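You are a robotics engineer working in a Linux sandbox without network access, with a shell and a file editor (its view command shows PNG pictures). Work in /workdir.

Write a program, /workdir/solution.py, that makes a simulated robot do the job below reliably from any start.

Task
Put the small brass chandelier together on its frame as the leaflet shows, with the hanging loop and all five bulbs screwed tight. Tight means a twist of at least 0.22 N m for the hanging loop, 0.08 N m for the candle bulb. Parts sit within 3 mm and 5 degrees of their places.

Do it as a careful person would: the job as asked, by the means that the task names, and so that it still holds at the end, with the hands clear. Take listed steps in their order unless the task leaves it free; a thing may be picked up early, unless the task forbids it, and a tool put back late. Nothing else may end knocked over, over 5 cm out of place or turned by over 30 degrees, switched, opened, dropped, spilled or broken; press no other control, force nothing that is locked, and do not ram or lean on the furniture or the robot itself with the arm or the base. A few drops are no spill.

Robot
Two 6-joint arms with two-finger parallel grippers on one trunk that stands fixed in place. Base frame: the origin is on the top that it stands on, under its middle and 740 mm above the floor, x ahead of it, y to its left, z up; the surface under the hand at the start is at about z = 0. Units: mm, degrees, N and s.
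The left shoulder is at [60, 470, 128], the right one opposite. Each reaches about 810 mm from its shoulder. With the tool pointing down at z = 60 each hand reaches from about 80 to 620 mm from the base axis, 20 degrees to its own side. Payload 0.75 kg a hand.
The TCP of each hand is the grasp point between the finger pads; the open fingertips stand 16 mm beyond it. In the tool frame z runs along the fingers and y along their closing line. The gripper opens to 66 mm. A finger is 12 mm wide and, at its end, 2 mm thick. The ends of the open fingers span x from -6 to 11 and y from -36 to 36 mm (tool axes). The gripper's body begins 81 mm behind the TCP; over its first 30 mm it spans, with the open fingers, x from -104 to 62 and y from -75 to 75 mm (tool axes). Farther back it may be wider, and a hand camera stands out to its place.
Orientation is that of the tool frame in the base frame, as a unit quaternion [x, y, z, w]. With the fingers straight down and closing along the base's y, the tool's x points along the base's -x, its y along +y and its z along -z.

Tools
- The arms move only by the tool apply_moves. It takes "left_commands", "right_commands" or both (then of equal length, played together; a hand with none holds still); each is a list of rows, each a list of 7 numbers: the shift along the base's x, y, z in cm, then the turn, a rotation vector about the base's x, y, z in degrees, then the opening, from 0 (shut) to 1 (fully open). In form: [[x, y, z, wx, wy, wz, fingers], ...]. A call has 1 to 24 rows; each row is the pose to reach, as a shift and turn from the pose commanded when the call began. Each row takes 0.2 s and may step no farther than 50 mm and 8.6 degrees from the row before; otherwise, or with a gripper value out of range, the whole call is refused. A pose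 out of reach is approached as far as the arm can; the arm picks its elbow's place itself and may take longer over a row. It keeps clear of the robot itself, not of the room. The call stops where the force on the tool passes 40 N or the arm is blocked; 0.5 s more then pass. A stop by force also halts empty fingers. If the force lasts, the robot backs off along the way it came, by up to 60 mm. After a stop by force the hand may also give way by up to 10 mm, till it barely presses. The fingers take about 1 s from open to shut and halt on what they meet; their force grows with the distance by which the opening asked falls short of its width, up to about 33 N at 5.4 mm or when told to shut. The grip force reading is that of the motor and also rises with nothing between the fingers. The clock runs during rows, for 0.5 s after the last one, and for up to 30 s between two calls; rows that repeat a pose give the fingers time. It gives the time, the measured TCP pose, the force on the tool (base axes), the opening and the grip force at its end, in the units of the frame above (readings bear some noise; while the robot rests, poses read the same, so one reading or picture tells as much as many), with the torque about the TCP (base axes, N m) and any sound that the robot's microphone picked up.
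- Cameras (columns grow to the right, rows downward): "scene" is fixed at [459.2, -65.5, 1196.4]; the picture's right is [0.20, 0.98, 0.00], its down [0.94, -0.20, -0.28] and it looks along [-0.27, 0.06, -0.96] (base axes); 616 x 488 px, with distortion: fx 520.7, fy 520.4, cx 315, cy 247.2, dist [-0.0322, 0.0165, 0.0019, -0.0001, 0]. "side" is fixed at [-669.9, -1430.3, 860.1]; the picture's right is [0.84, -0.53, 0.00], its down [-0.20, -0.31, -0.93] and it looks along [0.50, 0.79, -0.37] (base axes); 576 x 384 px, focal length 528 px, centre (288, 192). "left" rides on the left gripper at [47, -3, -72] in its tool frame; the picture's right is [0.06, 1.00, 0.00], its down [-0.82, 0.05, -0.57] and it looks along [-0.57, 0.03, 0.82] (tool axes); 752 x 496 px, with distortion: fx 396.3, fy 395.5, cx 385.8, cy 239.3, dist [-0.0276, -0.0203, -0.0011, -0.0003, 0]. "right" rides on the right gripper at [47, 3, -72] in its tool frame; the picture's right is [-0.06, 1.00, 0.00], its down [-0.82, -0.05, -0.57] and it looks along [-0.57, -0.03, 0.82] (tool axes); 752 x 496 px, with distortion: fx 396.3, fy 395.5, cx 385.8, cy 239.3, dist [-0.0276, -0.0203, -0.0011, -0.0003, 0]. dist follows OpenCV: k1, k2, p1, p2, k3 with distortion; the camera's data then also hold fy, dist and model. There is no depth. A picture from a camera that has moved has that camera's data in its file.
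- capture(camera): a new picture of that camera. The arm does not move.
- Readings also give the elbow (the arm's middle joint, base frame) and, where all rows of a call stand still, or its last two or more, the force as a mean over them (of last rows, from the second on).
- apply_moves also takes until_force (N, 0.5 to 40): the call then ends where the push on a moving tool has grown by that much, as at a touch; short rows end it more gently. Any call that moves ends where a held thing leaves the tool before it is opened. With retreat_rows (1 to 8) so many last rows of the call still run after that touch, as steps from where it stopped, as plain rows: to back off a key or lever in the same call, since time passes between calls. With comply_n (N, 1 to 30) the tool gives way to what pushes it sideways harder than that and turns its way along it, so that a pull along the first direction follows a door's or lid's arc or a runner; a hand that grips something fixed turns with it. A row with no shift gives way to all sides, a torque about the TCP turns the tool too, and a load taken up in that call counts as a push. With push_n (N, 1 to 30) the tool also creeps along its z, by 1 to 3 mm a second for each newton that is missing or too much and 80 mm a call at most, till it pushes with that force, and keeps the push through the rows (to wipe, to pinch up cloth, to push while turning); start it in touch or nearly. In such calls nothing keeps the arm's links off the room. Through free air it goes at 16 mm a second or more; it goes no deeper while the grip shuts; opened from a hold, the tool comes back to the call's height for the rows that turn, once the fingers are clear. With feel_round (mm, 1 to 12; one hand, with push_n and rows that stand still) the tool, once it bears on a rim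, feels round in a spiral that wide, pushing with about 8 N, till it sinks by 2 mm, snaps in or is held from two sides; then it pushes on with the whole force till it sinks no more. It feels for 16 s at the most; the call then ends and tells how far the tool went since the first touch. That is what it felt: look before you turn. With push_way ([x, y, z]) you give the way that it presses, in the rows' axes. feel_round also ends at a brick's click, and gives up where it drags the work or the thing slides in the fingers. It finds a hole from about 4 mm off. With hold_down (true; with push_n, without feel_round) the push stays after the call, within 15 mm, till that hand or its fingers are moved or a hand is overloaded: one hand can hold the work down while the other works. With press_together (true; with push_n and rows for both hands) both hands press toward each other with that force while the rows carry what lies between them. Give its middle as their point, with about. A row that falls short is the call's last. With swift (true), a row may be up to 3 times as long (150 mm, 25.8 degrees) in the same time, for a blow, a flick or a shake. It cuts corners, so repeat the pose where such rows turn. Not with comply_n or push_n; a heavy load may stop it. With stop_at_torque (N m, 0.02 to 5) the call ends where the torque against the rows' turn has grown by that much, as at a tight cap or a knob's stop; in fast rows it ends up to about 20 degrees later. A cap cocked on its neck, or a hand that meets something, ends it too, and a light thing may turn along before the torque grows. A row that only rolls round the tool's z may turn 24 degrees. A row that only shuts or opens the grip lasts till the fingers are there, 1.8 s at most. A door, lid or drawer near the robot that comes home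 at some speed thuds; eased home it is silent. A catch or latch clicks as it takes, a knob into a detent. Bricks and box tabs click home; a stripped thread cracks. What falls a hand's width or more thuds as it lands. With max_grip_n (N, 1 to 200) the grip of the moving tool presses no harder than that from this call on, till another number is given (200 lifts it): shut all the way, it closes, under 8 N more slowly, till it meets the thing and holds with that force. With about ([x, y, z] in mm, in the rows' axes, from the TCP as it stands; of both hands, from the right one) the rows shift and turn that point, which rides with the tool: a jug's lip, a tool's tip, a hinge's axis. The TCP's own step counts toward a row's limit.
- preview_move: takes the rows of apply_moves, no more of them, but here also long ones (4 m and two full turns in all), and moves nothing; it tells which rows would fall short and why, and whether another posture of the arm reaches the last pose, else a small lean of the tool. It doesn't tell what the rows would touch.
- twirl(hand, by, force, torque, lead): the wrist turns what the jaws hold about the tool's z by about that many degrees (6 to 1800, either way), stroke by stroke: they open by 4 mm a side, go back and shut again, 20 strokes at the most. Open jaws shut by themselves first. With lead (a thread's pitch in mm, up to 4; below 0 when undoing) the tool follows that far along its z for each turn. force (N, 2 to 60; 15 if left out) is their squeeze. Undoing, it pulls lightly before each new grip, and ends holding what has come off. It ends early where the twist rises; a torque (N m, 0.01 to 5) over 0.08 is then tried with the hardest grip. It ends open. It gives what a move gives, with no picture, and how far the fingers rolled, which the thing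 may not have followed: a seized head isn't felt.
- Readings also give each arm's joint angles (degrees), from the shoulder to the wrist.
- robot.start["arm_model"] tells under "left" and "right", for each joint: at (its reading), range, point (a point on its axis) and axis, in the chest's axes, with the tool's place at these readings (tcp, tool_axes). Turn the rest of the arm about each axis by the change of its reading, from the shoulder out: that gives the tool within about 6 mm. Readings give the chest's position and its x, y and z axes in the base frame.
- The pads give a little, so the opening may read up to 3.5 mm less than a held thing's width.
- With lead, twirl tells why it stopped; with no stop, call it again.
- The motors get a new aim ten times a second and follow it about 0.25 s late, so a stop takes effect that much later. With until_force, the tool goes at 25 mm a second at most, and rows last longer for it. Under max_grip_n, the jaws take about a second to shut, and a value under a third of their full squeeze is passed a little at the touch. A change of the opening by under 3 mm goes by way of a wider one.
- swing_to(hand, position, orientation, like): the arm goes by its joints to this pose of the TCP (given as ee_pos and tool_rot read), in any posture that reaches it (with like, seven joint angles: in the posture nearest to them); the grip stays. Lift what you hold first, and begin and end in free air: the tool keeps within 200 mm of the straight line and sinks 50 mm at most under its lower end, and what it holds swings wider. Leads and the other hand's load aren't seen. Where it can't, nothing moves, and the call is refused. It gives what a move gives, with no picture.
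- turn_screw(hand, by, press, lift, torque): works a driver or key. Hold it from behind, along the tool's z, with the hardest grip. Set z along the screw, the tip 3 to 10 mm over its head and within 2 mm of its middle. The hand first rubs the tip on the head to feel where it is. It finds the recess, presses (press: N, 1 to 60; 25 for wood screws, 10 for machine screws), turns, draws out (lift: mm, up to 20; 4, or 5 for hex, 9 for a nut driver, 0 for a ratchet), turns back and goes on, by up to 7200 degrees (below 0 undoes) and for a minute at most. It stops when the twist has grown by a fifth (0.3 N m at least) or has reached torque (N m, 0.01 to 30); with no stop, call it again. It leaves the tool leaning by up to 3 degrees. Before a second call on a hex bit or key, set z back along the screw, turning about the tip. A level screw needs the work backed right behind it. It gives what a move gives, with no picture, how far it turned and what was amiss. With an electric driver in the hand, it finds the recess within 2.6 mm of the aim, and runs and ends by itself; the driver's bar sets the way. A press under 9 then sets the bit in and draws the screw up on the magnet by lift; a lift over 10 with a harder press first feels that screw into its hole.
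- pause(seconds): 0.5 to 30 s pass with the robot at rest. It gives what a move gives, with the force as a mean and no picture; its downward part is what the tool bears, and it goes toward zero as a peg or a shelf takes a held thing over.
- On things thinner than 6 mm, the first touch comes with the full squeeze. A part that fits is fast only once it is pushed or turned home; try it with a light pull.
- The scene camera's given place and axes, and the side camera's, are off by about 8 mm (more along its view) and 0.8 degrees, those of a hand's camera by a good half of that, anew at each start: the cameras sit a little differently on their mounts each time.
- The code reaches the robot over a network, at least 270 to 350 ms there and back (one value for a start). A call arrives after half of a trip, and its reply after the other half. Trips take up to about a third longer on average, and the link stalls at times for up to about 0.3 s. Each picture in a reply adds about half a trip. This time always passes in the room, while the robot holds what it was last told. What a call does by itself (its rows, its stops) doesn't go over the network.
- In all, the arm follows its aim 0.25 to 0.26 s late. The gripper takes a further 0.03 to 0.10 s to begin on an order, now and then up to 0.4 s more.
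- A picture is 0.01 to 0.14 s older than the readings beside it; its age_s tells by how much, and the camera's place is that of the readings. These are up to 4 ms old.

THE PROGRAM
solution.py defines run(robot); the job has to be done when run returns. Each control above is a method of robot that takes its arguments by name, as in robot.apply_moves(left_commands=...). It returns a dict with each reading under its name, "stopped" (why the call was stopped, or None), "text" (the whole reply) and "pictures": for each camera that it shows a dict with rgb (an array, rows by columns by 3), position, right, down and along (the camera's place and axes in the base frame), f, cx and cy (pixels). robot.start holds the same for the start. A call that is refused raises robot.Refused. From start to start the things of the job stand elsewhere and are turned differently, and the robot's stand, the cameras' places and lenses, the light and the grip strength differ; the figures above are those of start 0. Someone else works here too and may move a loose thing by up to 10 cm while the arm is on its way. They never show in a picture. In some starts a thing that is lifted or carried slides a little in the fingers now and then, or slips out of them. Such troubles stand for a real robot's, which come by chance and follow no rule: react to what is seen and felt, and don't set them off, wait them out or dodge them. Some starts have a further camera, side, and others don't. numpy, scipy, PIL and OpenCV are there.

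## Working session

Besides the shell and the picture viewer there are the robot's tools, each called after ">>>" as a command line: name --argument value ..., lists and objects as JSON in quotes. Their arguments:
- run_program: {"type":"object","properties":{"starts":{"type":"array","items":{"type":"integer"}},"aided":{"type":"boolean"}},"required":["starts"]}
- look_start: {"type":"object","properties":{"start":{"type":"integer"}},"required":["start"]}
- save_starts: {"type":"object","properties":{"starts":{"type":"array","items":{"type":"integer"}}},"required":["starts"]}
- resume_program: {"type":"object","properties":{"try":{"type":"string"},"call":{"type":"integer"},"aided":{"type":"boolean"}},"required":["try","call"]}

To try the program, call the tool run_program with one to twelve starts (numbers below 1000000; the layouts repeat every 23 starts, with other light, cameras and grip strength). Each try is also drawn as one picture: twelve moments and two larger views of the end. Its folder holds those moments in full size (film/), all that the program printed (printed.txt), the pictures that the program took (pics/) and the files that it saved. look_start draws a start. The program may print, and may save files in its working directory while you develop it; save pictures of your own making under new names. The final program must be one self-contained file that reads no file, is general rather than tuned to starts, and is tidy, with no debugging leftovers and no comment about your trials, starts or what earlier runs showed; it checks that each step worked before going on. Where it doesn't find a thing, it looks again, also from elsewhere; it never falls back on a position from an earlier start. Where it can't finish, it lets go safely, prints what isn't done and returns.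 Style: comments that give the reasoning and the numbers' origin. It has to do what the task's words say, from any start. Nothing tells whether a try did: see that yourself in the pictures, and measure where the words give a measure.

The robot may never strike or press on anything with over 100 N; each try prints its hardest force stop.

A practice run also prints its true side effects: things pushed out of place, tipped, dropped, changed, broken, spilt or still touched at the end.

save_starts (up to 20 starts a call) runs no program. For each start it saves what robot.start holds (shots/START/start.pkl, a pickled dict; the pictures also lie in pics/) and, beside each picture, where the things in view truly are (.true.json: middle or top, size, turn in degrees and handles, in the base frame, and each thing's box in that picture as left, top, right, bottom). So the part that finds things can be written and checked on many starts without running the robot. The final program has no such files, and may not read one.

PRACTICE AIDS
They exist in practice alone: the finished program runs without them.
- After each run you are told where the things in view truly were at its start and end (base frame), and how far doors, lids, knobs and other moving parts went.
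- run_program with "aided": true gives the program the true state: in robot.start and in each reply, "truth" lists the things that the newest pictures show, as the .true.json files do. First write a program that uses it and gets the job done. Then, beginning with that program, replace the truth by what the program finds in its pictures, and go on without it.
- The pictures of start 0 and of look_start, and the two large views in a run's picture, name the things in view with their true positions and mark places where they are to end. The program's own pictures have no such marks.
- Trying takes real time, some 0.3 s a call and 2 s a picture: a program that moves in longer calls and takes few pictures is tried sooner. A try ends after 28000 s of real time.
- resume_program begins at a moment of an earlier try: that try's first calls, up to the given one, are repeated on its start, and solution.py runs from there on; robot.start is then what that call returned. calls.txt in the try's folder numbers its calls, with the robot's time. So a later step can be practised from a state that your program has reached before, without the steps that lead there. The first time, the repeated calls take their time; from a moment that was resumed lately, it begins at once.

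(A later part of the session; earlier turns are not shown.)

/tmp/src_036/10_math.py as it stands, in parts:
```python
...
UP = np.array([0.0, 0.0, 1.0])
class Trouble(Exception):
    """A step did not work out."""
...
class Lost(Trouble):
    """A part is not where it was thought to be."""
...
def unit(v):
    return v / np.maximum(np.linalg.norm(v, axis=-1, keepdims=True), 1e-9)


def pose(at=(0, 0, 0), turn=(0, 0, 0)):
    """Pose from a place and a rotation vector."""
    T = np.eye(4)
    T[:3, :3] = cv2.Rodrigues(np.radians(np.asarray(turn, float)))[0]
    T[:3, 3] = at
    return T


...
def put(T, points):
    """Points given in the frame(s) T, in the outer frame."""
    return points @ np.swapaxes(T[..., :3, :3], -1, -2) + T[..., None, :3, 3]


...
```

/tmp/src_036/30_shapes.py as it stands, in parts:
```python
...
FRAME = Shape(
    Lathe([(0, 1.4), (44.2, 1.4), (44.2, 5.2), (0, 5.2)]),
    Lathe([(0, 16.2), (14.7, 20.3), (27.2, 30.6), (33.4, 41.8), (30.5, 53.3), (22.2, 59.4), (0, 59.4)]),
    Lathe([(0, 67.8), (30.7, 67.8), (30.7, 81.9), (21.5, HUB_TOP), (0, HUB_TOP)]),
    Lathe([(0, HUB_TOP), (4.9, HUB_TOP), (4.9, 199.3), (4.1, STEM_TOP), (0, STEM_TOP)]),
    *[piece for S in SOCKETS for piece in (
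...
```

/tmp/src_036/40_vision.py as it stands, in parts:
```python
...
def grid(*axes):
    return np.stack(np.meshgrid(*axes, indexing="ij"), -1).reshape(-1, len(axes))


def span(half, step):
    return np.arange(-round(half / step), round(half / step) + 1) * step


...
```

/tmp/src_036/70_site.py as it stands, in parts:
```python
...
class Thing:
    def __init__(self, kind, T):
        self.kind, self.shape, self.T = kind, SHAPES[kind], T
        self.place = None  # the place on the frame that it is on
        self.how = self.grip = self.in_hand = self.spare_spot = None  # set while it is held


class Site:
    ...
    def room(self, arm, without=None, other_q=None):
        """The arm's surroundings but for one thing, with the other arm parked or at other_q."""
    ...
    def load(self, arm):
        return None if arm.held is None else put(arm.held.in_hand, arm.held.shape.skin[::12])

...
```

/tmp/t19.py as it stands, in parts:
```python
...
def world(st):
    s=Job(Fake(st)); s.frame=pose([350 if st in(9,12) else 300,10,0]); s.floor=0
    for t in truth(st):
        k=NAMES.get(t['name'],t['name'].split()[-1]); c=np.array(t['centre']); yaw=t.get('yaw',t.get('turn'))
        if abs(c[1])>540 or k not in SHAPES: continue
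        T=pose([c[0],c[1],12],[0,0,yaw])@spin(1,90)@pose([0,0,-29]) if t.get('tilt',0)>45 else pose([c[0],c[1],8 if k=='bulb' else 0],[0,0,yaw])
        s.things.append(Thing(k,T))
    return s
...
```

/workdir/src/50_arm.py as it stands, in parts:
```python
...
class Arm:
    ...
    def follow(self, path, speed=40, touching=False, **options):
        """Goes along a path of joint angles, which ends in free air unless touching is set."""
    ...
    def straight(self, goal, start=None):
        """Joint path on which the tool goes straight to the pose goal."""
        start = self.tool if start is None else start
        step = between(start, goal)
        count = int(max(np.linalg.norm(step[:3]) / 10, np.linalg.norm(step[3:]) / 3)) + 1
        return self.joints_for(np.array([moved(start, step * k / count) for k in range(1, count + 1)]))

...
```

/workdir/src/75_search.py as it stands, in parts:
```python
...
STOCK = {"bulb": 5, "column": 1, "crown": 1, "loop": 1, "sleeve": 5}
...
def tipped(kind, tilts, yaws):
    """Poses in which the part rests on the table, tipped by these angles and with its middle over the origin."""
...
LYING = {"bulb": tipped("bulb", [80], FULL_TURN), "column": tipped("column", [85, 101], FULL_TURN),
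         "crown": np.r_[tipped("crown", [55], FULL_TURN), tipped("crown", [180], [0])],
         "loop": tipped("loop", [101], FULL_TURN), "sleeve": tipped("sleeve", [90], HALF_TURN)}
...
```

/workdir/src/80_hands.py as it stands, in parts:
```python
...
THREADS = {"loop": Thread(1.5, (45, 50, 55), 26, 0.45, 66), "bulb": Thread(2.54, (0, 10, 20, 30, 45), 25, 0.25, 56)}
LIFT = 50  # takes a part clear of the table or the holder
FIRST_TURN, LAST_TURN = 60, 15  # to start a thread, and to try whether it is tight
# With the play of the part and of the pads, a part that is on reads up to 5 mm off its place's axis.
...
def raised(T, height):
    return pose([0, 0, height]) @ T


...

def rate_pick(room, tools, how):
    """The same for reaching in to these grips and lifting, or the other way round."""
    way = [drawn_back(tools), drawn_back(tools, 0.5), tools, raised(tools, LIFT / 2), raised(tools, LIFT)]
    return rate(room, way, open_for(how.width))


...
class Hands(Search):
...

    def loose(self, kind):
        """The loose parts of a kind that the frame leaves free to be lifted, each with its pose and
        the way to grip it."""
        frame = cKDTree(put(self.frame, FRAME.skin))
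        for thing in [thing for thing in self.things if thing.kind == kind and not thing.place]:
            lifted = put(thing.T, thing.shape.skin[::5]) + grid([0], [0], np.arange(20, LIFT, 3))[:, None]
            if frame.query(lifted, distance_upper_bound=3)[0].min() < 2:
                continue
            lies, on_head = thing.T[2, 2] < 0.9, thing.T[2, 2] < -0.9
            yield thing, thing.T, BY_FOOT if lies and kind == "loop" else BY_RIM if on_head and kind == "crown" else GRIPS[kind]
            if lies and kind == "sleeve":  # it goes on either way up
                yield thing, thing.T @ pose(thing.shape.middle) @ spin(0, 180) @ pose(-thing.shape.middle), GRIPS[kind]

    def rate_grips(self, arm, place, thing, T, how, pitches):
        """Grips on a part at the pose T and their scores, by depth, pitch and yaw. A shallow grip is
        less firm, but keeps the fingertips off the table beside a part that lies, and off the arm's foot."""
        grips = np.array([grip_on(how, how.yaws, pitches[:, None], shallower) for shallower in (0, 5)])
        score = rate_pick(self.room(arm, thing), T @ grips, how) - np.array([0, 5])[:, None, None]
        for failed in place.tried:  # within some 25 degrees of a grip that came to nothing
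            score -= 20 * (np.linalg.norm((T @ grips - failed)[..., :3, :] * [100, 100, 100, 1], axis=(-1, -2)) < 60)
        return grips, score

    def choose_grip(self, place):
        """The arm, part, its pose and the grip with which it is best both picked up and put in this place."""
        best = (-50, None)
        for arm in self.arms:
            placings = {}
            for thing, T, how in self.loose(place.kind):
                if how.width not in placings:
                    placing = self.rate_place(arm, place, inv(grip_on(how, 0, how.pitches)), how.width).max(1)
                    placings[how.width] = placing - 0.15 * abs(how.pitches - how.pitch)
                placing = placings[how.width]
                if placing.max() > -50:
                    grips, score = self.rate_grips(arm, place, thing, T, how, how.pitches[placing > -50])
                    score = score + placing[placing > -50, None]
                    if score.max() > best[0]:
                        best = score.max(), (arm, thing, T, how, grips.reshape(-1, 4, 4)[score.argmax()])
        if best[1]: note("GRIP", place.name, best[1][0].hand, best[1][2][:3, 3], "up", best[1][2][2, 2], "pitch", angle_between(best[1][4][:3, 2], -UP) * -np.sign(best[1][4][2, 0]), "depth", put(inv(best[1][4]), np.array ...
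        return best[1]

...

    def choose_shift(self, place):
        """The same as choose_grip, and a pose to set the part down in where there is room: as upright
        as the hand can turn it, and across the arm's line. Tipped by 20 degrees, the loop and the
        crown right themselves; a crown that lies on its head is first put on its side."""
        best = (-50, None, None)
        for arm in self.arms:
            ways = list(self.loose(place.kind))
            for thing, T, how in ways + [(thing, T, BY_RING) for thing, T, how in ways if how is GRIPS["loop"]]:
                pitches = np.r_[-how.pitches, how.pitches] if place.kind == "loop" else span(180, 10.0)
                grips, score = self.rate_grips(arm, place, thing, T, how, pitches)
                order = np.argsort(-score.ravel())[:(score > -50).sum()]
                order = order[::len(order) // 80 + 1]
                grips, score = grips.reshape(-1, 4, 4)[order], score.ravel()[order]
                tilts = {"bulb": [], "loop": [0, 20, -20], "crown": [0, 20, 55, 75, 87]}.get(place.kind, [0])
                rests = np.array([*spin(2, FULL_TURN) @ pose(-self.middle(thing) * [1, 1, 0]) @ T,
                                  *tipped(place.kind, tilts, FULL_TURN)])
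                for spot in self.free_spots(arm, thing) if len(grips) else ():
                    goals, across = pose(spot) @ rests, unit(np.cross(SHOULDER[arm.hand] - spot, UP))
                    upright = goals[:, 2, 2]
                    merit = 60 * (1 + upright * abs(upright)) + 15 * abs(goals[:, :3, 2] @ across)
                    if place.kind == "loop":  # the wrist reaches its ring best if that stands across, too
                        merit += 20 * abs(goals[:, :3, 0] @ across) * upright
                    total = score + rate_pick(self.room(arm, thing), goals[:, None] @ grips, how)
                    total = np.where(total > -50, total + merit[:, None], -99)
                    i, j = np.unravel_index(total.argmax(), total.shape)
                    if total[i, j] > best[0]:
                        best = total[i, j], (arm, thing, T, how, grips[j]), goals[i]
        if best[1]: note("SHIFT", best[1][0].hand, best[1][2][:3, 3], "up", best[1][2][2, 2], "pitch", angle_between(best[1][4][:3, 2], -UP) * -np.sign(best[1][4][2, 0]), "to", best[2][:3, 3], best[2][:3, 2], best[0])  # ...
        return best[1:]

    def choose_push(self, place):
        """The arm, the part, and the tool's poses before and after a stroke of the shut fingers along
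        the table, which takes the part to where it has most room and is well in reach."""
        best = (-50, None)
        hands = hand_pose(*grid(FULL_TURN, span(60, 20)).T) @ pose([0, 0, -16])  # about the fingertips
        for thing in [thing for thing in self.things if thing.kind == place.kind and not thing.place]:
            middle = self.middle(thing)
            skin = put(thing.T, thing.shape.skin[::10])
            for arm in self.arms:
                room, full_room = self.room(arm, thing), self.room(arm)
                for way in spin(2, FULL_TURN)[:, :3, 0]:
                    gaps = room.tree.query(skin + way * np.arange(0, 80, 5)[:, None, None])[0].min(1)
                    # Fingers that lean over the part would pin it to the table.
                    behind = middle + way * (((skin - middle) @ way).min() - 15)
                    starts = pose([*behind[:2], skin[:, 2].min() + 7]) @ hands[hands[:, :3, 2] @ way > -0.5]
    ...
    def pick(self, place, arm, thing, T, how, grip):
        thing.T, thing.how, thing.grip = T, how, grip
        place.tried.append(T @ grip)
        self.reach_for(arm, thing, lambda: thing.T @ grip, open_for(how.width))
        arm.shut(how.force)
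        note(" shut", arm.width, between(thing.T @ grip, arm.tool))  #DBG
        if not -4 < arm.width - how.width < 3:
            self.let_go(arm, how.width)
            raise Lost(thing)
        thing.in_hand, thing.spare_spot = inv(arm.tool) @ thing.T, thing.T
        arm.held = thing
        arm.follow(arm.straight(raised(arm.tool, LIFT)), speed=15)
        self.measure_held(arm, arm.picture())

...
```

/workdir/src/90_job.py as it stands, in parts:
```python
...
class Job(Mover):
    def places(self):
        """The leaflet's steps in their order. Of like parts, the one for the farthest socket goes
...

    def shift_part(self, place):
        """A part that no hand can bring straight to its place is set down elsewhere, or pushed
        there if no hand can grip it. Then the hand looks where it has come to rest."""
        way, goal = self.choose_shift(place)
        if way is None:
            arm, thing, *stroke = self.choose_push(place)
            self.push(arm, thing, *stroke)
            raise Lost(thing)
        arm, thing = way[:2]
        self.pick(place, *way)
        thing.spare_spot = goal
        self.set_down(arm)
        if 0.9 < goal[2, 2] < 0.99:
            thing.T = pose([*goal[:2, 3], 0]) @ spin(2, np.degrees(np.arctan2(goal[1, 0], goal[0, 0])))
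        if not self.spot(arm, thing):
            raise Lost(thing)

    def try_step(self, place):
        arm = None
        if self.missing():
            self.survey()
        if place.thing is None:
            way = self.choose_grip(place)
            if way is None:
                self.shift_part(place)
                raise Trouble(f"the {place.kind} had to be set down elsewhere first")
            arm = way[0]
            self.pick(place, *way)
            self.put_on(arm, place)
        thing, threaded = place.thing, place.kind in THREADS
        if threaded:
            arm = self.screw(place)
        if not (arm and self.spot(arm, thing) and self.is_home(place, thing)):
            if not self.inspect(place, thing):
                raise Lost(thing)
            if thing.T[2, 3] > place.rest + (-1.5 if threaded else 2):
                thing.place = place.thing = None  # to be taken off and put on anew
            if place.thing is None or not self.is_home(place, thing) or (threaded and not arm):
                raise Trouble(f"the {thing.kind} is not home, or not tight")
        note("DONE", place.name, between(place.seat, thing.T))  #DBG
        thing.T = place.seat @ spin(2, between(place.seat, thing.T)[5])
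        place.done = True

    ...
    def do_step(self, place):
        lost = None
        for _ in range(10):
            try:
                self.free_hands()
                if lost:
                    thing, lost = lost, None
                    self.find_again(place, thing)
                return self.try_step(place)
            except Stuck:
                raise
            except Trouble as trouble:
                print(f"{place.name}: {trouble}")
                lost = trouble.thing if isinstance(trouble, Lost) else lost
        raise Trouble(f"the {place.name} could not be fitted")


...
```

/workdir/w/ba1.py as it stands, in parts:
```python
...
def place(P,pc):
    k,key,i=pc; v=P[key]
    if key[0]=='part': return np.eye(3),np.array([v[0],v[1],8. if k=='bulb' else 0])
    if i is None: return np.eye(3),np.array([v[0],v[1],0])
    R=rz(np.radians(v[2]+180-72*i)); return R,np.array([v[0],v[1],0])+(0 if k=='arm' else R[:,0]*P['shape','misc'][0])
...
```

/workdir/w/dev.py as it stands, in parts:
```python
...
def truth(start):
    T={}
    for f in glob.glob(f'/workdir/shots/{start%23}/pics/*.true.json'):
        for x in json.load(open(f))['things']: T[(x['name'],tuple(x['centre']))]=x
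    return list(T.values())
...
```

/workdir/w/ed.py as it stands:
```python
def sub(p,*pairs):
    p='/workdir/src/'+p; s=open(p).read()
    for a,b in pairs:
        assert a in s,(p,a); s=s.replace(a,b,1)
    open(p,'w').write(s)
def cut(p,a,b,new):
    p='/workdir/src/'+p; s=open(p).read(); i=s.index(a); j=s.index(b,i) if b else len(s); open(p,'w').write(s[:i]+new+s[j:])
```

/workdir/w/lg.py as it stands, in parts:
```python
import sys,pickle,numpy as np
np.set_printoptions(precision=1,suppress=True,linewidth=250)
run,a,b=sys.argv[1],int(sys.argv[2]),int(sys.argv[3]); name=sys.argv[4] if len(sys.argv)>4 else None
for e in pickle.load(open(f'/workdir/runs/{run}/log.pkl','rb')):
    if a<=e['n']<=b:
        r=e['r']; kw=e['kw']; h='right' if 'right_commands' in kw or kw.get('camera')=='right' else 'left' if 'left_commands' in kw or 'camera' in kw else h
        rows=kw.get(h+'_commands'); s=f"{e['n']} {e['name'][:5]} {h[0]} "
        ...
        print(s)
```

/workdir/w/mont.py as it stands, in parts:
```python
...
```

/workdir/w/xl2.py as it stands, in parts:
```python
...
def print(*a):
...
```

```bash
cd /workdir; for d in runs/03[1-6]*; do f=$d/notes.txt; [ -f $f ] || f=$d/printed.txt; s=${d##*start}; echo "$((s%23)) $(grep -m1 overview $f | cut -c1-90)"; done | sort -n | uniq | head -40; python3 - <<'E'
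import sys; sys.path.insert(0,'/workdir/w')
from dev import *
print([t for t in truth(0) if 'frame' in t['name'] or 'chand' in t['name']], {t['name'] for t in truth(0)})
E
```

```text
0 3 overview [316.4   3.6   0. ] [-0.   0.   0.1] 384 0.93 
1 3 overview [306.8   9.9   0. ] [ 0.  -0.  -0.2] 340 0.91 
2 3 overview [284.  17.  -0.] [ 0.   0.  -0.3] 319 0.86 
2 3 overview [284.  17.  -0.] [ 0.   0.  -0.3] 319 0.87 
2 3 overview [310.   11.3   0. ] [-0.  -0.   0.4] 341 0.91 
2 3 overview [310.1  14.6  -0. ] [ 0.   0.  -0.4] 348 0.91 
3 3 overview [305.    4.4   0.1] [-0.  -0.   0.3] 431 0.94 
4 3 overview [282.6   7.1   0.1] [ 0.  -0.   0.1] 437 0.94 
4 3 overview [326.2  36.3   0. ] [ 0.  -0.   0.1] 340 0.88 
5 3 overview [300.8  -8.7   0. ] [ 0.   0.  -0.9] 288 0.88 
5 3 overview [300.8  -8.8   0. ] [ 0.  -0.  -0.9] 331 0.91 
6 3 overview [305.2  20.9   0. ] [ 0.  -0.   0.2] 347 0.94 
7 3 overview [299.1  -1.9   0. ] [-0.  -0.   0.1] 327 0.92 
8 3 overview [291.6   0.3  -0. ] [-0.   0.   0.1] 315 0.92 
9 3 overview [356.5   1.    0. ] [-0.  -0.  -0.1] 346 0.93 
10 3 overview [298.6  -7.5   0. ] [-0. -0.  0.] 340 0.91 
11 3 overview [299.    8.4   0. ] [ 0.   0.  -0.1] 360 0.91 
12 3 overview [339.7   4.3  -0. ] [ 0.   0.  -0.5] 359 0.93 
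12 3 overview [364.8   5.    0. ] [ 0.  -0.   0.3] 330 0.9 
13 3 overview [289.8  -8.1   0. ] [-0. -0.  0.] 374 0.9 
13 3 overview [290.   -8.1   0. ] [-0.  -0.   0.1] 349 0.88 
14 3 overview [303.5  13.7   0. ] [-0.   0.   0.2] 374 0.94 
15 3 overview [292.6  12.6   0. ] [-0.  -0.   0.4] 313 0.84 
15 3 overview [307.3   4.4  -0. ] [-0.  -0.   0.2] 393 0.86 
16 3 overview [287.4  -4.8  -0. ] [-0.   0.  -0.4] 408 0.93 
17 3 overview [303.6  10.9   0. ] [ 0.  -0.  -0.2] 452 0.75 
18 3 overview [299.7 -11.9   0. ] [-0.  -0.   0.2] 390 0.92 
19 3 overview [272.2  18.8  -0. ] [ 0.   0.  -0.5] 335 0.9 
20 3 overview [306.3  23.2  -0. ] [0.  0.  0.7] 382 0.93 
21 3 overview [295.5  21.    0. ] [0. 0. 0.] 331 0.93 
22 3 overview [293.2   7.6  -0. ] [-0.   0.   0.2] 412 0.95 
[] {'candle bulb', 'brass crown', 'hanging loop', 'leaflet', 'bulb holder', 'brass column', 'candle sleeve'}
```

```bash
cd /workdir; for d in runs/03[0-6]*; do f=$d/notes.txt; [ -f $f ] || f=$d/printed.txt; s=${d##*start}; grep -H "not where it was" $f | sed "s/^/L$((s%23)) /" | cut -c1-150; done; for d in runs/03[1-6]*; do f=$d/notes.txt; [ -f $f ] || f=$d/printed.txt; s=${d##*start}; case $((s%23)) in 0|1|6|9|13|15) echo $d; grep -m1 -A5 "GRIP column" $f | grep "GRIP\|held" | cut -c1-150;; esac; done; python3 w/lg.py 036_start7001 66 70
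```

```text
L12 runs/030_start12/printed.txt:hanging loop: the loop is not where it was
L15 runs/030_start15/printed.txt:column: the column is not where it was
L13 runs/031_start13/printed.txt:crown: the crown is not where it was
L3 runs/031_start3/printed.txt:crown: the crown is not where it was
L5 runs/031_start5/printed.txt:sleeve 4: the sleeve is not where it was
L11 runs/032_start11/printed.txt:crown: the crown is not where it was
L5 runs/032_start5/printed.txt:crown: the crown is not where it was
L5 runs/032_start5/printed.txt:crown: the crown is not where it was
L8 runs/032_start8/printed.txt:hanging loop: the loop is not where it was
L2 runs/034_start3015/notes.txt:hanging loop: the loop is not where it was
L2 runs/034_start5039/notes.txt:column: the column is not where it was
L9 runs/036_start7001/notes.txt:hanging loop: the loop is not where it was
L1 runs/036_start7016/notes.txt:column: the column is not where it was
L4 runs/036_start7019/notes.txt:crown: the crown is not where it was
runs/031_start13
59 GRIP column left [401.6 137.8  -0.5] up 1.0 pitch 45.0 depth 6.0 score 39.67 
70  held [-1.9  0.1 -2.1 -0.2 -0.2] 206 0.77 est tilt 1.16 [k2] est-truth [ 2.2 -2.4 -1.3] tilt 1
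72  held [ 0.3 -0.1  0.1 -0.   0.2] 210 0.89 est tilt 0.96 [k3] est-truth [ 1.6 -2.2 -0.4] tilt 1
runs/031_start15
84 GRIP column left [253.1 200.3  -0.4] up 1.0 pitch 45.0 depth 6.0 score 41.12 
94  held [-3.1  1.7 -2.2 -0.4  0.1] 255 0.89 est tilt 1.05 [k2] est-truth [-0.7 -3.6 -0.1] tilt 0
96  held [-0.   0.   0.   0.  -0.4] 253 0.89 est tilt 0.44 [k3] est-truth [-1.5 -3.1 -0.9] tilt 1
runs/032_start13
59 GRIP column left [401.1 138.2  -0.2] up 1.0 pitch 45.0 depth 6.0 score 39.75 
73  held [-0.7 -1.  -1.8  0.1  0.1] 202 0.84 est tilt 0.93 [k2] est-truth [ 2.4 -2.4 -0.3] tilt 1
75  held [ 0.2 -0.   0.2 -0.1  0. ] 205 0.9 est tilt 1.71 [k3] est-truth [ 1.2 -2.1 -0.5] tilt 2
runs/032_start6
58 GRIP column left [204.4 153.6  -0.3] up 1.0 pitch 45.0 depth 6.0 score 42.87 
69  held [-1.  -0.1  1.   0.3  0.2] 213 0.9 est tilt 0.57 [k2] est-truth [2.  0.4 0.6] tilt 0
71  held [-0.1  0.   0.  -0.  -0.1] 215 0.91 est tilt 0.28 [k3] est-truth [ 2.8  0.6 -0.4] tilt 0
runs/034_start2001
58 GRIP column left [382.5 130.7  -0.3] up 1.0 pitch 30.0 depth 6.0 score 29.43 
67  held [-1.9  1.3  0.7  0.  -0.1] 200 0.76 est tilt 0.52 [k2] est-truth [ 3.3  1.5 -1.4] tilt 0
69  held [ 0.3 -0.1 -0.3 -0.1 -0.1] 199 0.87 est tilt 0.5 [k3] est-truth [ 3.   1.8 -0.7] tilt 0
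runs/036_start7001
58 GRIP column left [261.  144.6  -0.5] up 1.0 pitch 35.0 depth 6.0 score 41.2 
69  held [-1.  -0.2  0.1 -0.2 -0.9] 180 0.96 est tilt 0.82 [k2] est-truth [ 1.7  2.9 -0.9] tilt 1
71  held [ 0.2  0.  -0.  -0.1 -0. ] 182 0.91 est tilt 0.37 [k3] est-truth [ 2.5  4.  -1.4] tilt 0
runs/036_start7007
runs/036_start7016
60 GRIP column left [257.6 198.8  -0.2] up 1.0 pitch 45.0 depth 6.0 score 42.87 
75 GRIP column left [284.4 282.4  -0.5] up 1.0 pitch 45.0 depth 6.0 score 40.08 
66 apply l 1r [0. 0. 0. 0. 0. 0.] o0.00 {'max_grip_n': 200} t256.9 p[253.3 141.8  31.8] w43.0 g32.3 F[0.3 0.1 0.3] 
67 pause l  t258.2 p[253.4 141.6  32. ] w43.0 g32.0 F[0.6 0.  0.3] 
68 apply l 5r [-0.3 -0.9 53.5 -0.3 -0.   0.1] o0.00  t260.1 p[247.8 140.6  76.4] w42.9 g32.1 F[-2.4 -1.7 -6.2] 
69 captu l 
70 apply l 14r [  94.6 -126.3  179.1    0.1   -1.1  -44.5] o0.00  t265.7 p[348.5  11.7 261.4] w42.9 g31.9 F[-1.5  2.7 -3.6] 
```

```bash
cd /workdir; export OMP_NUM_THREADS=1; python3 - <<'E'
import sys; sys.path.insert(0,'w')
from ed import *
cut('80_hands.py','    def loose(self, kind):','            lies, on_head','''    def loose(self, *kinds):
        return [thing for thing in self.things if thing.kind in kinds and not thing.place]

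    def lift_way(self, thing):
        """The shift that lifts a loose part as straight up as the frame's dishes allow, or None if it is under them."""
        frame, skin = cKDTree(put(self.frame, FRAME.skin)), put(thing.T, thing.shape.skin[::5])

        def gap(lift):
            points = skin + np.linspace(FIRST_LIFT, lift, 15)[:, None]
            return min(5, frame.query(points, distance_upper_bound=5)[0].min())

        lift = max(grid(span(32, 8), span(32, 8), [LIFT[2]]), key=lambda lift: gap(lift) - np.linalg.norm(lift[:2]) / 20)
        return lift if gap(lift) > 1.5 else None

    def ways(self, things):
        """Those of the parts that can be lifted, each with its pose and the way to grip it."""
        for thing in things:
            kind, thing.lift = thing.kind, self.lift_way(thing)
            if thing.lift is None:
                continue
''')
sub('80_hands.py',('LIFT = 50  # takes a part clear of the table or the holder\n','# A part is lifted clear of the table; a bulb has to go straight up till it is out of its 14 mm hole.\nLIFT, FIRST_LIFT = 50 * UP, 18 * UP\n'),
('def rate_pick(room, tools, how):','def rate_pick(room, tools, how, lift=LIFT):'),
('raised(tools, LIFT / 2), raised(tools, LIFT)]','pose(lift / 2) @ tools, pose(lift) @ tools]'),
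('rate_pick(self.room(arm, thing), T @ grips, how)','rate_pick(self.room(arm, thing), T @ grips, how, thing.lift)'),
('arm.follow(arm.straight(raised(arm.tool, LIFT)), speed=15)','''first, last = pose(FIRST_LIFT) @ arm.tool, pose(thing.lift) @ arm.tool
        arm.follow([*arm.straight(first), *arm.straight(last, first)], speed=15)'''),
('''        best = (-50, None)
        for arm in self.arms:
            placings = {}
            for thing, T, how in self.loose(place.kind):''','''        best, ways = (-50, None), list(self.ways(self.loose(place.kind)))
        for arm in self.arms:
            placings = {}
            for thing, T, how in ways:'''),
('def choose_shift(self, place):','def choose_shift(self, place, things):'),
('''        best = (-50, None, None)
        for arm in self.arms:
            ways = list(self.loose(place.kind))
''','''        best, ways = (-50, None, None), list(self.ways(things))
        for arm in self.arms:
'''),
('''if place.kind == "loop" else span(180''','''if thing.kind == "loop" else span(180'''),
('75, 87]}.get(place.kind, [0])','75, 87]}.get(thing.kind, [0])'),
('*tipped(place.kind, tilts','*tipped(thing.kind, tilts'),
('''if place.kind == "loop":  # the wrist''','''if thing.kind == "loop":  # the wrist'''),
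('''        for thing in [thing for thing in self.things if thing.kind == place.kind and not thing.place]:
            middle =''','''        for thing in self.loose(place.kind):
            middle ='''))
sub('70_site.py',('''        self.how = self.grip''','''        self.lift = self.how = self.grip'''),('# set while it is held','# set when it is picked up'))
cut('90_job.py','    def shift_part(self, place):','        arm, thing = way[:2]','''    def shift_part(self, place):
        """A part that no hand can bring straight to its place is set down elsewhere. If no hand can
        grip it, the parts that crowd it are; if there are none, it is pushed into the open."""
        parts = self.loose(place.kind)
        crowd = [thing for thing in self.loose("crown", "loop", "sleeve") if thing not in parts
                 and np.linalg.norm(self.middle(thing) - self.middle(parts[0])) < 110]
        way, goal = self.choose_shift(place, parts)
        if way is None:
            way, goal = self.choose_shift(place, crowd)
        if way is None:
            arm, thing, *stroke = self.choose_push(place)
            self.push(arm, thing, *stroke)
            raise Lost(thing)
''')
sub('90_job.py',('raise Trouble(f"the {place.kind} had to be set down elsewhere first")','raise Trouble("a part had to be set down elsewhere first")'),('for _ in range(10):','for _ in range(14):'))
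E
cat > /tmp/t41.py <<'E'
import sys; sys.path.insert(0,'/workdir/w'); sys.path.insert(0,'/tmp')
os_=__import__('os'); os_.environ['V']='0'
from t19 import *
def trial(s,pl,th):
        def pick(place,arm,thing,T,how,grip): thing.T=T; s.th=thing; print('shift',thing.kind,end=' ')
        def pb(arm):
            T=s.th.spare_spot; s.th.T=T
            if s.th.kind=='crown' and 0<T[2,2]<.5: s.th.T=pose([*T[:2,3],0])@max(LYING['crown'],key=lambda U:U[:3,2]@T[:3,2])
        def push(arm,thing,a,b): d=(b-a)[:3,3]; th.T=pose(d-10*unit(d))@th.T; print('push',arm.hand,s.middle(th).round(),end=' ')
        s.pick=pick; s.set_down=pb; s.spot=lambda *a:True; s.push=push
        for k in range(8):
            if s.choose_grip(pl): print('grip',flush=True); break
            try: s.shift_part(pl)
            except Stuck as e: print('STUCK',flush=True); break
            except Lost: pass
        else: print('LOOPS',flush=True)
if __name__=='__main__':
 for fn in sys.argv[1:]:
  for st,idx,T in pickle.load(open(fn,'rb')):
        s=world(st); PL=s.places(); pl=PL[idx]
        for p in PL[:idx]:
            t=next(t for t in s.things if t.kind==p.kind and not t.place); t.place=p; t.T=p.seat
        mine=[t for t in s.things if t.kind==pl.kind and not t.place]; th=mine[0]; th.T=T
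        for t in mine[1:]: s.things.remove(t)
        print(st,pl.kind,s.middle(th).round(),end=' '); trial(s,pl,th)
E
(python3 - > /tmp/o1.txt 2>&1 <<'E'
import sys; sys.path.insert(0,'/workdir/w'); sys.path.insert(0,'/tmp')
import os; os.environ['V']='0'
from t19 import *
for st in range(23):
    s=world(st); t0=time.time(); L=[(t.kind,s.lift_way(t)) for t in s.loose(*STOCK)]; print(st,round(time.time()-t0,1),[(k,v) for k,v in L if v is None or abs(v[:2]).max()>0])
E
) & python3 /tmp/t41.py /tmp/bad_1.pkl /tmp/bad_2.pkl; wait; cat /tmp/o1.txt
```

```text
15 loop [279. 390.   8.] shift sleeve grip
17 loop [209. 433.   8.] shift sleeve push left [262. 380.   8.] grip
6 column [234. 119.  20.] push left [234.  79.  20.] STUCK
18 column [465. 107.  24.] push left [537.  88.  24.] shift column grip
12 column [296. 170.  24.] shift sleeve push left [231. 207.  24.] grip
12 column [305. 192.  24.] shift sleeve push left [240. 230.  24.] grip
13 column [472. 102.  24.] push left [545.  83.  24.] shift column grip
7 column [188. 271.  24.] shift sleeve shift sleeve shift sleeve grip
13 column [449. 108.  24.] push left [522.  88.  24.] grip
7 column [226. 201.  20.] shift sleeve shift column grip
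16 column [303. 225.  24.] shift sleeve shift sleeve grip
11 sleeve [294. 137.  12.] push left [328. 117.  12.] grip
14 sleeve [257. 150.  12.] STUCK
0 0.8 [('column', array([-8.,  8., 50.]))]
1 1.2 [('column', array([ 0.,  8., 50.]))]
2 0.9 []
3 0.8 []
4 0.8 []
5 1.1 [('sleeve', array([ 16., -16.,  50.]))]
6 0.8 [('column', array([-8.,  0., 50.]))]
7 0.7 []
8 1.3 []
9 1.6 [('column', array([-16.,  -8.,  50.])), ('bulb', None)]
10 0.7 []
11 0.7 []
12 1.4 []
13 0.9 [('column', array([-8.,  8., 50.]))]
14 0.8 []
15 1.1 [('column', array([ 0.,  8., 50.]))]
16 1.2 []
17 1.3 [('column', array([-8.,  0., 50.]))]
18 1.6 []
19 1.5 []
20 1.4 []
21 1.3 []
22 2.0 [('bulb', None)]
```

```bash
cd /workdir; export OMP_NUM_THREADS=1; python3 - <<'E'
import sys; sys.path.insert(0,'w')
from ed import *
cut('80_hands.py','    def lift_way(self, thing):','    def ways(self','''    def lift_way(self, thing):
        """The shift that lifts a loose part as straight up as the frame's dishes allow, or None if it lies under them."""
        frame, skin = cKDTree(put(self.frame, FRAME.skin)), put(thing.T, thing.shape.skin[::5])

        def gaps(lift):
            points = skin + np.linspace(FIRST_LIFT, lift, 15)[:, None]
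            return frame.query(points, distance_upper_bound=5)[0].min(1).clip(0, 5)

        lifts = grid(span(24, 8), span(24, 8), [LIFT[2]])
        lift = max(lifts, key=lambda lift: gaps(lift).mean() - np.linalg.norm(lift[:2]) / 30)
        return lift if thing.T[2, 2] > 0.9 or gaps(lift).min() > 1.5 else None

''')
E
python3 - <<'E'
import sys; sys.path.insert(0,'/workdir/w'); sys.path.insert(0,'/tmp')
import os; os.environ['V']='0'
from t19 import *
for st in (0,1,5,6,9,13,15,17,22):
    s=world(st); t0=time.time(); L=[(t.kind,s.lift_way(t)) for t in s.loose(*STOCK)]; print(st,round(time.time()-t0,1),[(k,v) for k,v in L if v is None or abs(v[:2]).max()>0])
E
cat /tmp/t3.py | head -30; cat /tmp/t21.py; grep -h " held " runs/03[3-6]*/printed.txt runs/03[4-6]*/notes.txt | sort -u | awk '{for(i=1;i<=NF;i++) if($i=="est"){print $(i-1); break}}' | sort -n | awk '{a[NR]=$1} END{print NR; for(i=1;i<=25;i++) printf "%s ",a[i]}'
```

```text
0 1.0 [('column', array([-8.,  8., 50.]))]
1 1.6 [('column', array([ 0.,  8., 50.]))]
5 0.9 [('sleeve', array([ 8.,  0., 50.]))]
6 0.8 [('column', array([-8.,  0., 50.]))]
9 0.6 [('column', array([-16.,   0.,  50.])), ('bulb', array([ 16., -24.,  50.]))]
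13 0.6 [('column', array([-8.,  8., 50.]))]
15 0.8 [('column', array([ 0.,  8., 50.]))]
17 0.5 [('column', array([-8.,  0., 50.]))]
22 0.5 [('bulb', array([ -8., -16.,  50.]))]
import sys; sys.path.insert(0,'/workdir/w')
from fake import *
import dev; dev.note=lambda *a,**k: print('  ',*[round(x,2) if isinstance(x,float) else x for x in a])
# plans all grips and strokes on the true layouts
for st in map(int,sys.argv[1:]):
    s=Job(Fake(st)); s.frame=pose([350 if st in(9,12) else 300,10,0]); s.floor=0
    for t in truth(st):
        k=NAMES.get(t['name'],t['name'].split()[-1]); c=np.array(t['centre']); yaw=t.get('yaw',t.get('turn'))
        if abs(c[1])>540 or k not in SHAPES: continue
        if t.get('tilt',0)>45: T=pose([c[0],c[1],12],[0,0,yaw])@spin(1,90)@pose([0,0,-29])
        else: T=pose([c[0],c[1],8 if k=='bulb' else 0],[0,0,yaw])
        s.things.append(Thing(k,T))
    print(st,s.missing()); t0=time.time()
    for pl in s.places()[:3]:
        try:
            w=s.choose_grip(pl) or s.choose_shift(pl)[0]; t=w[1]; t.place=pl; pl.thing=t; t.T=pl.seat
            if pl.kind in THREADS: s.choose_stroke(pl)
        except Trouble as e: print('  !!!!',pl.name,e)
    print('time',time.time()-t0)
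import sys; sys.path.insert(0,'/workdir/w')
from fake import *
import dev; dev.note=lambda *a,**k: print('  ',*[round(x,2) if isinstance(x,float) else x for x in a])
st=13
class F2(Fake):
    w=45
    def apply_moves(s,**kw):
        r=Fake.apply_moves(s,**kw)
        for h in HANDS:
            if h+'_commands' in kw and kw[h+'_commands'][-1][6]==0: r[h+'_grip_width']=s.w-1; r[h+'_moment']=[0,0,.5]
        r['stopped']=None
        return r
R=F2(st); s=Job(R); s.frame=pose([300,10,0]); s.floor=0; s.frame_fixed=True
for t in truth(st):
    k=NAMES.get(t['name'],t['name'].split()[-1]); c=np.array(t['centre']); yaw=t.get('yaw',t.get('turn'))
    if abs(c[1])>540 or k not in SHAPES: continue
    s.things.append(Thing(k,pose([c[0],c[1],8 if k=='bulb' else 0],[0,0,yaw])))
s.spot=lambda a,t:True; s.sight_frame=lambda p:True; s.margin=lambda a:20
mh=s.measure_held
def m(a,p):
    if m.n==0:
        try: mh(a,p)
        except Trouble as e: print(e)
    m.n+=1; return 0
m.n=0; s.measure_held=m
s.is_home=lambda *a:True
PL=s.places()
for pl in PL[:1]:
    R.w=GRIPS[pl.kind].width; s.do_step(pl)
pl=PL[2]; R.w=6.6
w=s.choose_grip(pl); s.pick(pl,*w)
try: s.put_on(w[0],pl)
except Trouble as e: print(e)
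s.free_hands()
s.shift_part(pl)
pl.thing=w[1]; w[1].place=pl; w[1].T=pl.seat; s.do_step(pl)
458
0.41 0.44 0.47 0.47 0.5 0.5 0.52 0.52 0.53 0.57 0.58 0.61 0.61 0.62 0.62 0.64 0.65 0.65 0.65 0.66 0.66 0.66 0.66 0.67 0.67 
```

```bash
cd /workdir; for d in runs/03[3-6]*; do f=$d/notes.txt; [ -f $f ] || f=$d/printed.txt; awk -v d=$d '/GRIP/{k=$3} / held /{for(i=1;i<=NF;i++) if($i=="est"){s=$(i-1); break}; if(s<0.66) print d,k,$0}' $f; done | cut -c6-170
```

```text
034_start135 bulb 513  held [-3.6  0.8  3.7  0.   0. ] 126 0.58 est tilt 0.24 [k68] est-truth [ 2.3 -0.2 -4.3] tilt 2
034_start135 bulb 515  held [0.  0.1 0.1 0.1 0. ] 124 0.61 est tilt 0.12 [k69] est-truth [ 1.5  1.1 -5.1] tilt 2
034_start2001 hanging 114  held [-1.3  2.3  0.7  0.1  0. ] 159 0.65 est tilt 0.13 [k14] est-truth [ 2.4  1.2 -0.6] tilt 0
034_start2001 bulb 436  held [-3.2  1.5  2.9  0.1  0. ] 140 0.47 est tilt 0.18 [k60] est-truth [ 4.5  4.7 -3.8] tilt 2
034_start2001 bulb 438  held [-0.   0.1 -0.2  0.  -0. ] 142 0.57 est tilt 0.16 [k61] est-truth [ 2.7  4.8 -4. ] tilt 2
034_start2001 bulb   STOP 443 stopped in row 2 (right hand): it sank and bears again, or is held from two sides; the commanded pose is now the measured one
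034_start2001 bulb 505  held [-0.9  2.7  0.3  1.4  2.6] 121 0.64 est tilt 2.3 [k68] est-truth [ 3.4  1.6 -0.8] tilt 2
036_start111 crown 96  held [ 0.  -0.1 -7.5 -0.  12.5] 153 0.65 est tilt 12.34 [k11] est-truth [ 0.1  2.7 -1.4] tilt 21
036_start111 crown 98  held [-0.4  0.3  0.1  0.   0. ] 152 0.65 est tilt 0.44 [k12] est-truth [-0.1  2.5 -0.6] tilt 8
036_start111 bulb 438  held [ 2.2 -0.2 10.7  1.7 -7.7] 154 0.61 est tilt 7.89 [k64]
036_start7016 sleeve 356  held [-1.6 -0.7  0.1  0.1  0.1] 111 0.62 est tilt 0.04 [k47] est-truth [ 1.4 -1.8 -1.1] tilt 0
036_start7019 crown 102  held [-8.6 -1.9 -0.6  0.7  4.3] 150 0.5 est tilt 4.24 [k11] est-truth [-9.2 -6.7 -4.6] tilt 17
036_start7019 crown 104  held [-1.7  0.2  0.8 -0.   0. ] 149 0.44 est tilt 0.67 [k12] est-truth [-9.7 -8.  -4.4] tilt 13
036_start7019 crown 138  held [ -7.8  -0.8  -7.2   0.6 -12.3] 147 0.52 est tilt 12.18 [k18] est-truth [ -9.3 -10.    3.4] tilt 51
036_start7019 crown 140  held [ 0.3 -0.4 -0.4  0.  -0. ] 148 0.53 est tilt 0.66 [k19] est-truth [-10.1  -9.8   1.2] tilt 63
036_start7019 crown 150  held [ 0.  -0.2  0.3  0.  -0. ] 147 0.5 est tilt 0.09 [k21] est-truth [-10.2  -9.3   1.1] tilt 62
036_start7019 crown 159  held [-2.3  1.4  3.   1.  13. ] 154 0.47 est tilt 13.61 [k23] est-truth [ -9.4 -11.1  -4.2] tilt 46
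036_start7019 crown 213  held [-8.3 -0.2 -0.8 -0.1  5.7] 154 0.62 est tilt 5.53 [k30] est-truth [-8.7 -7.3 -3.2] tilt 24
036_start7019 crown 215  held [ 0.2  0.2 -0.2  0.   0. ] 151 0.52 est tilt 0.82 [k31] est-truth [-8.5 -7.3 -1.8] tilt 19
036_start7019 crown   STOP 220 stopped in row 2 (left hand): it sank and bears again, or is held from two sides; the commanded pose is now the measured one
036_start7019 crown 225  held [  8.3  -0.4   6.9   0.2 -11.7] 155 0.41 est tilt 11.55 [k33] est-truth [-2.1  0.2 -6.2] tilt 37
```

```bash
cd /workdir/w; cat kp.py; python3 kp.py 036_start7019 10 11 12 18 19 30
```

```text
# kp.py run k k k ... : draws kept pictures with their fits
from dev import *
def kept(run):
    K=pickle.load(open(f'/workdir/runs/{run}/kept.pkl','rb'))
    fs=[f for f in sorted(glob.glob(f'/workdir/runs/{run}/pics/*.json')) if 'true' not in f]; J=[json.load(open(f)) for f in fs]
    def get(k):
        d=K[k]; i=np.argmin([np.linalg.norm(j['position']-d['given'][:3,3])+100*np.linalg.norm(j['along']-d['given'][:3,2]) for j in J])
        sh=shot(fs[i][:-5]); p=Picture(sh); p.rgb=sh['rgb']; p.T=d['T']; p.file=fs[i]
        for side in (-1,1): p.blank(put(d['tool'],(FINGER+[0,d['width']/2,0])*[1,side,1]),4)
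        return p,d
    return K,get
if __name__=='__main__':
    K,get=kept(sys.argv[1]); ims=[]
    for k in sys.argv[2:]:
        p,d=get(int(k)); im=draw(p,p.rgb,[(SHAPES.get(d['kind'],FRAME),d['fit'])]); cv2.putText(im,k+d['tag'][:60],(5,15),0,.5,(255,255,255)); ims.append(im)
    if len(ims)%2: ims.append(ims[0]*0)
    cv2.imwrite('/tmp/a.png',np.vstack([np.hstack(ims[i:i+2]) for i in range(0,len(ims),2)]))
```

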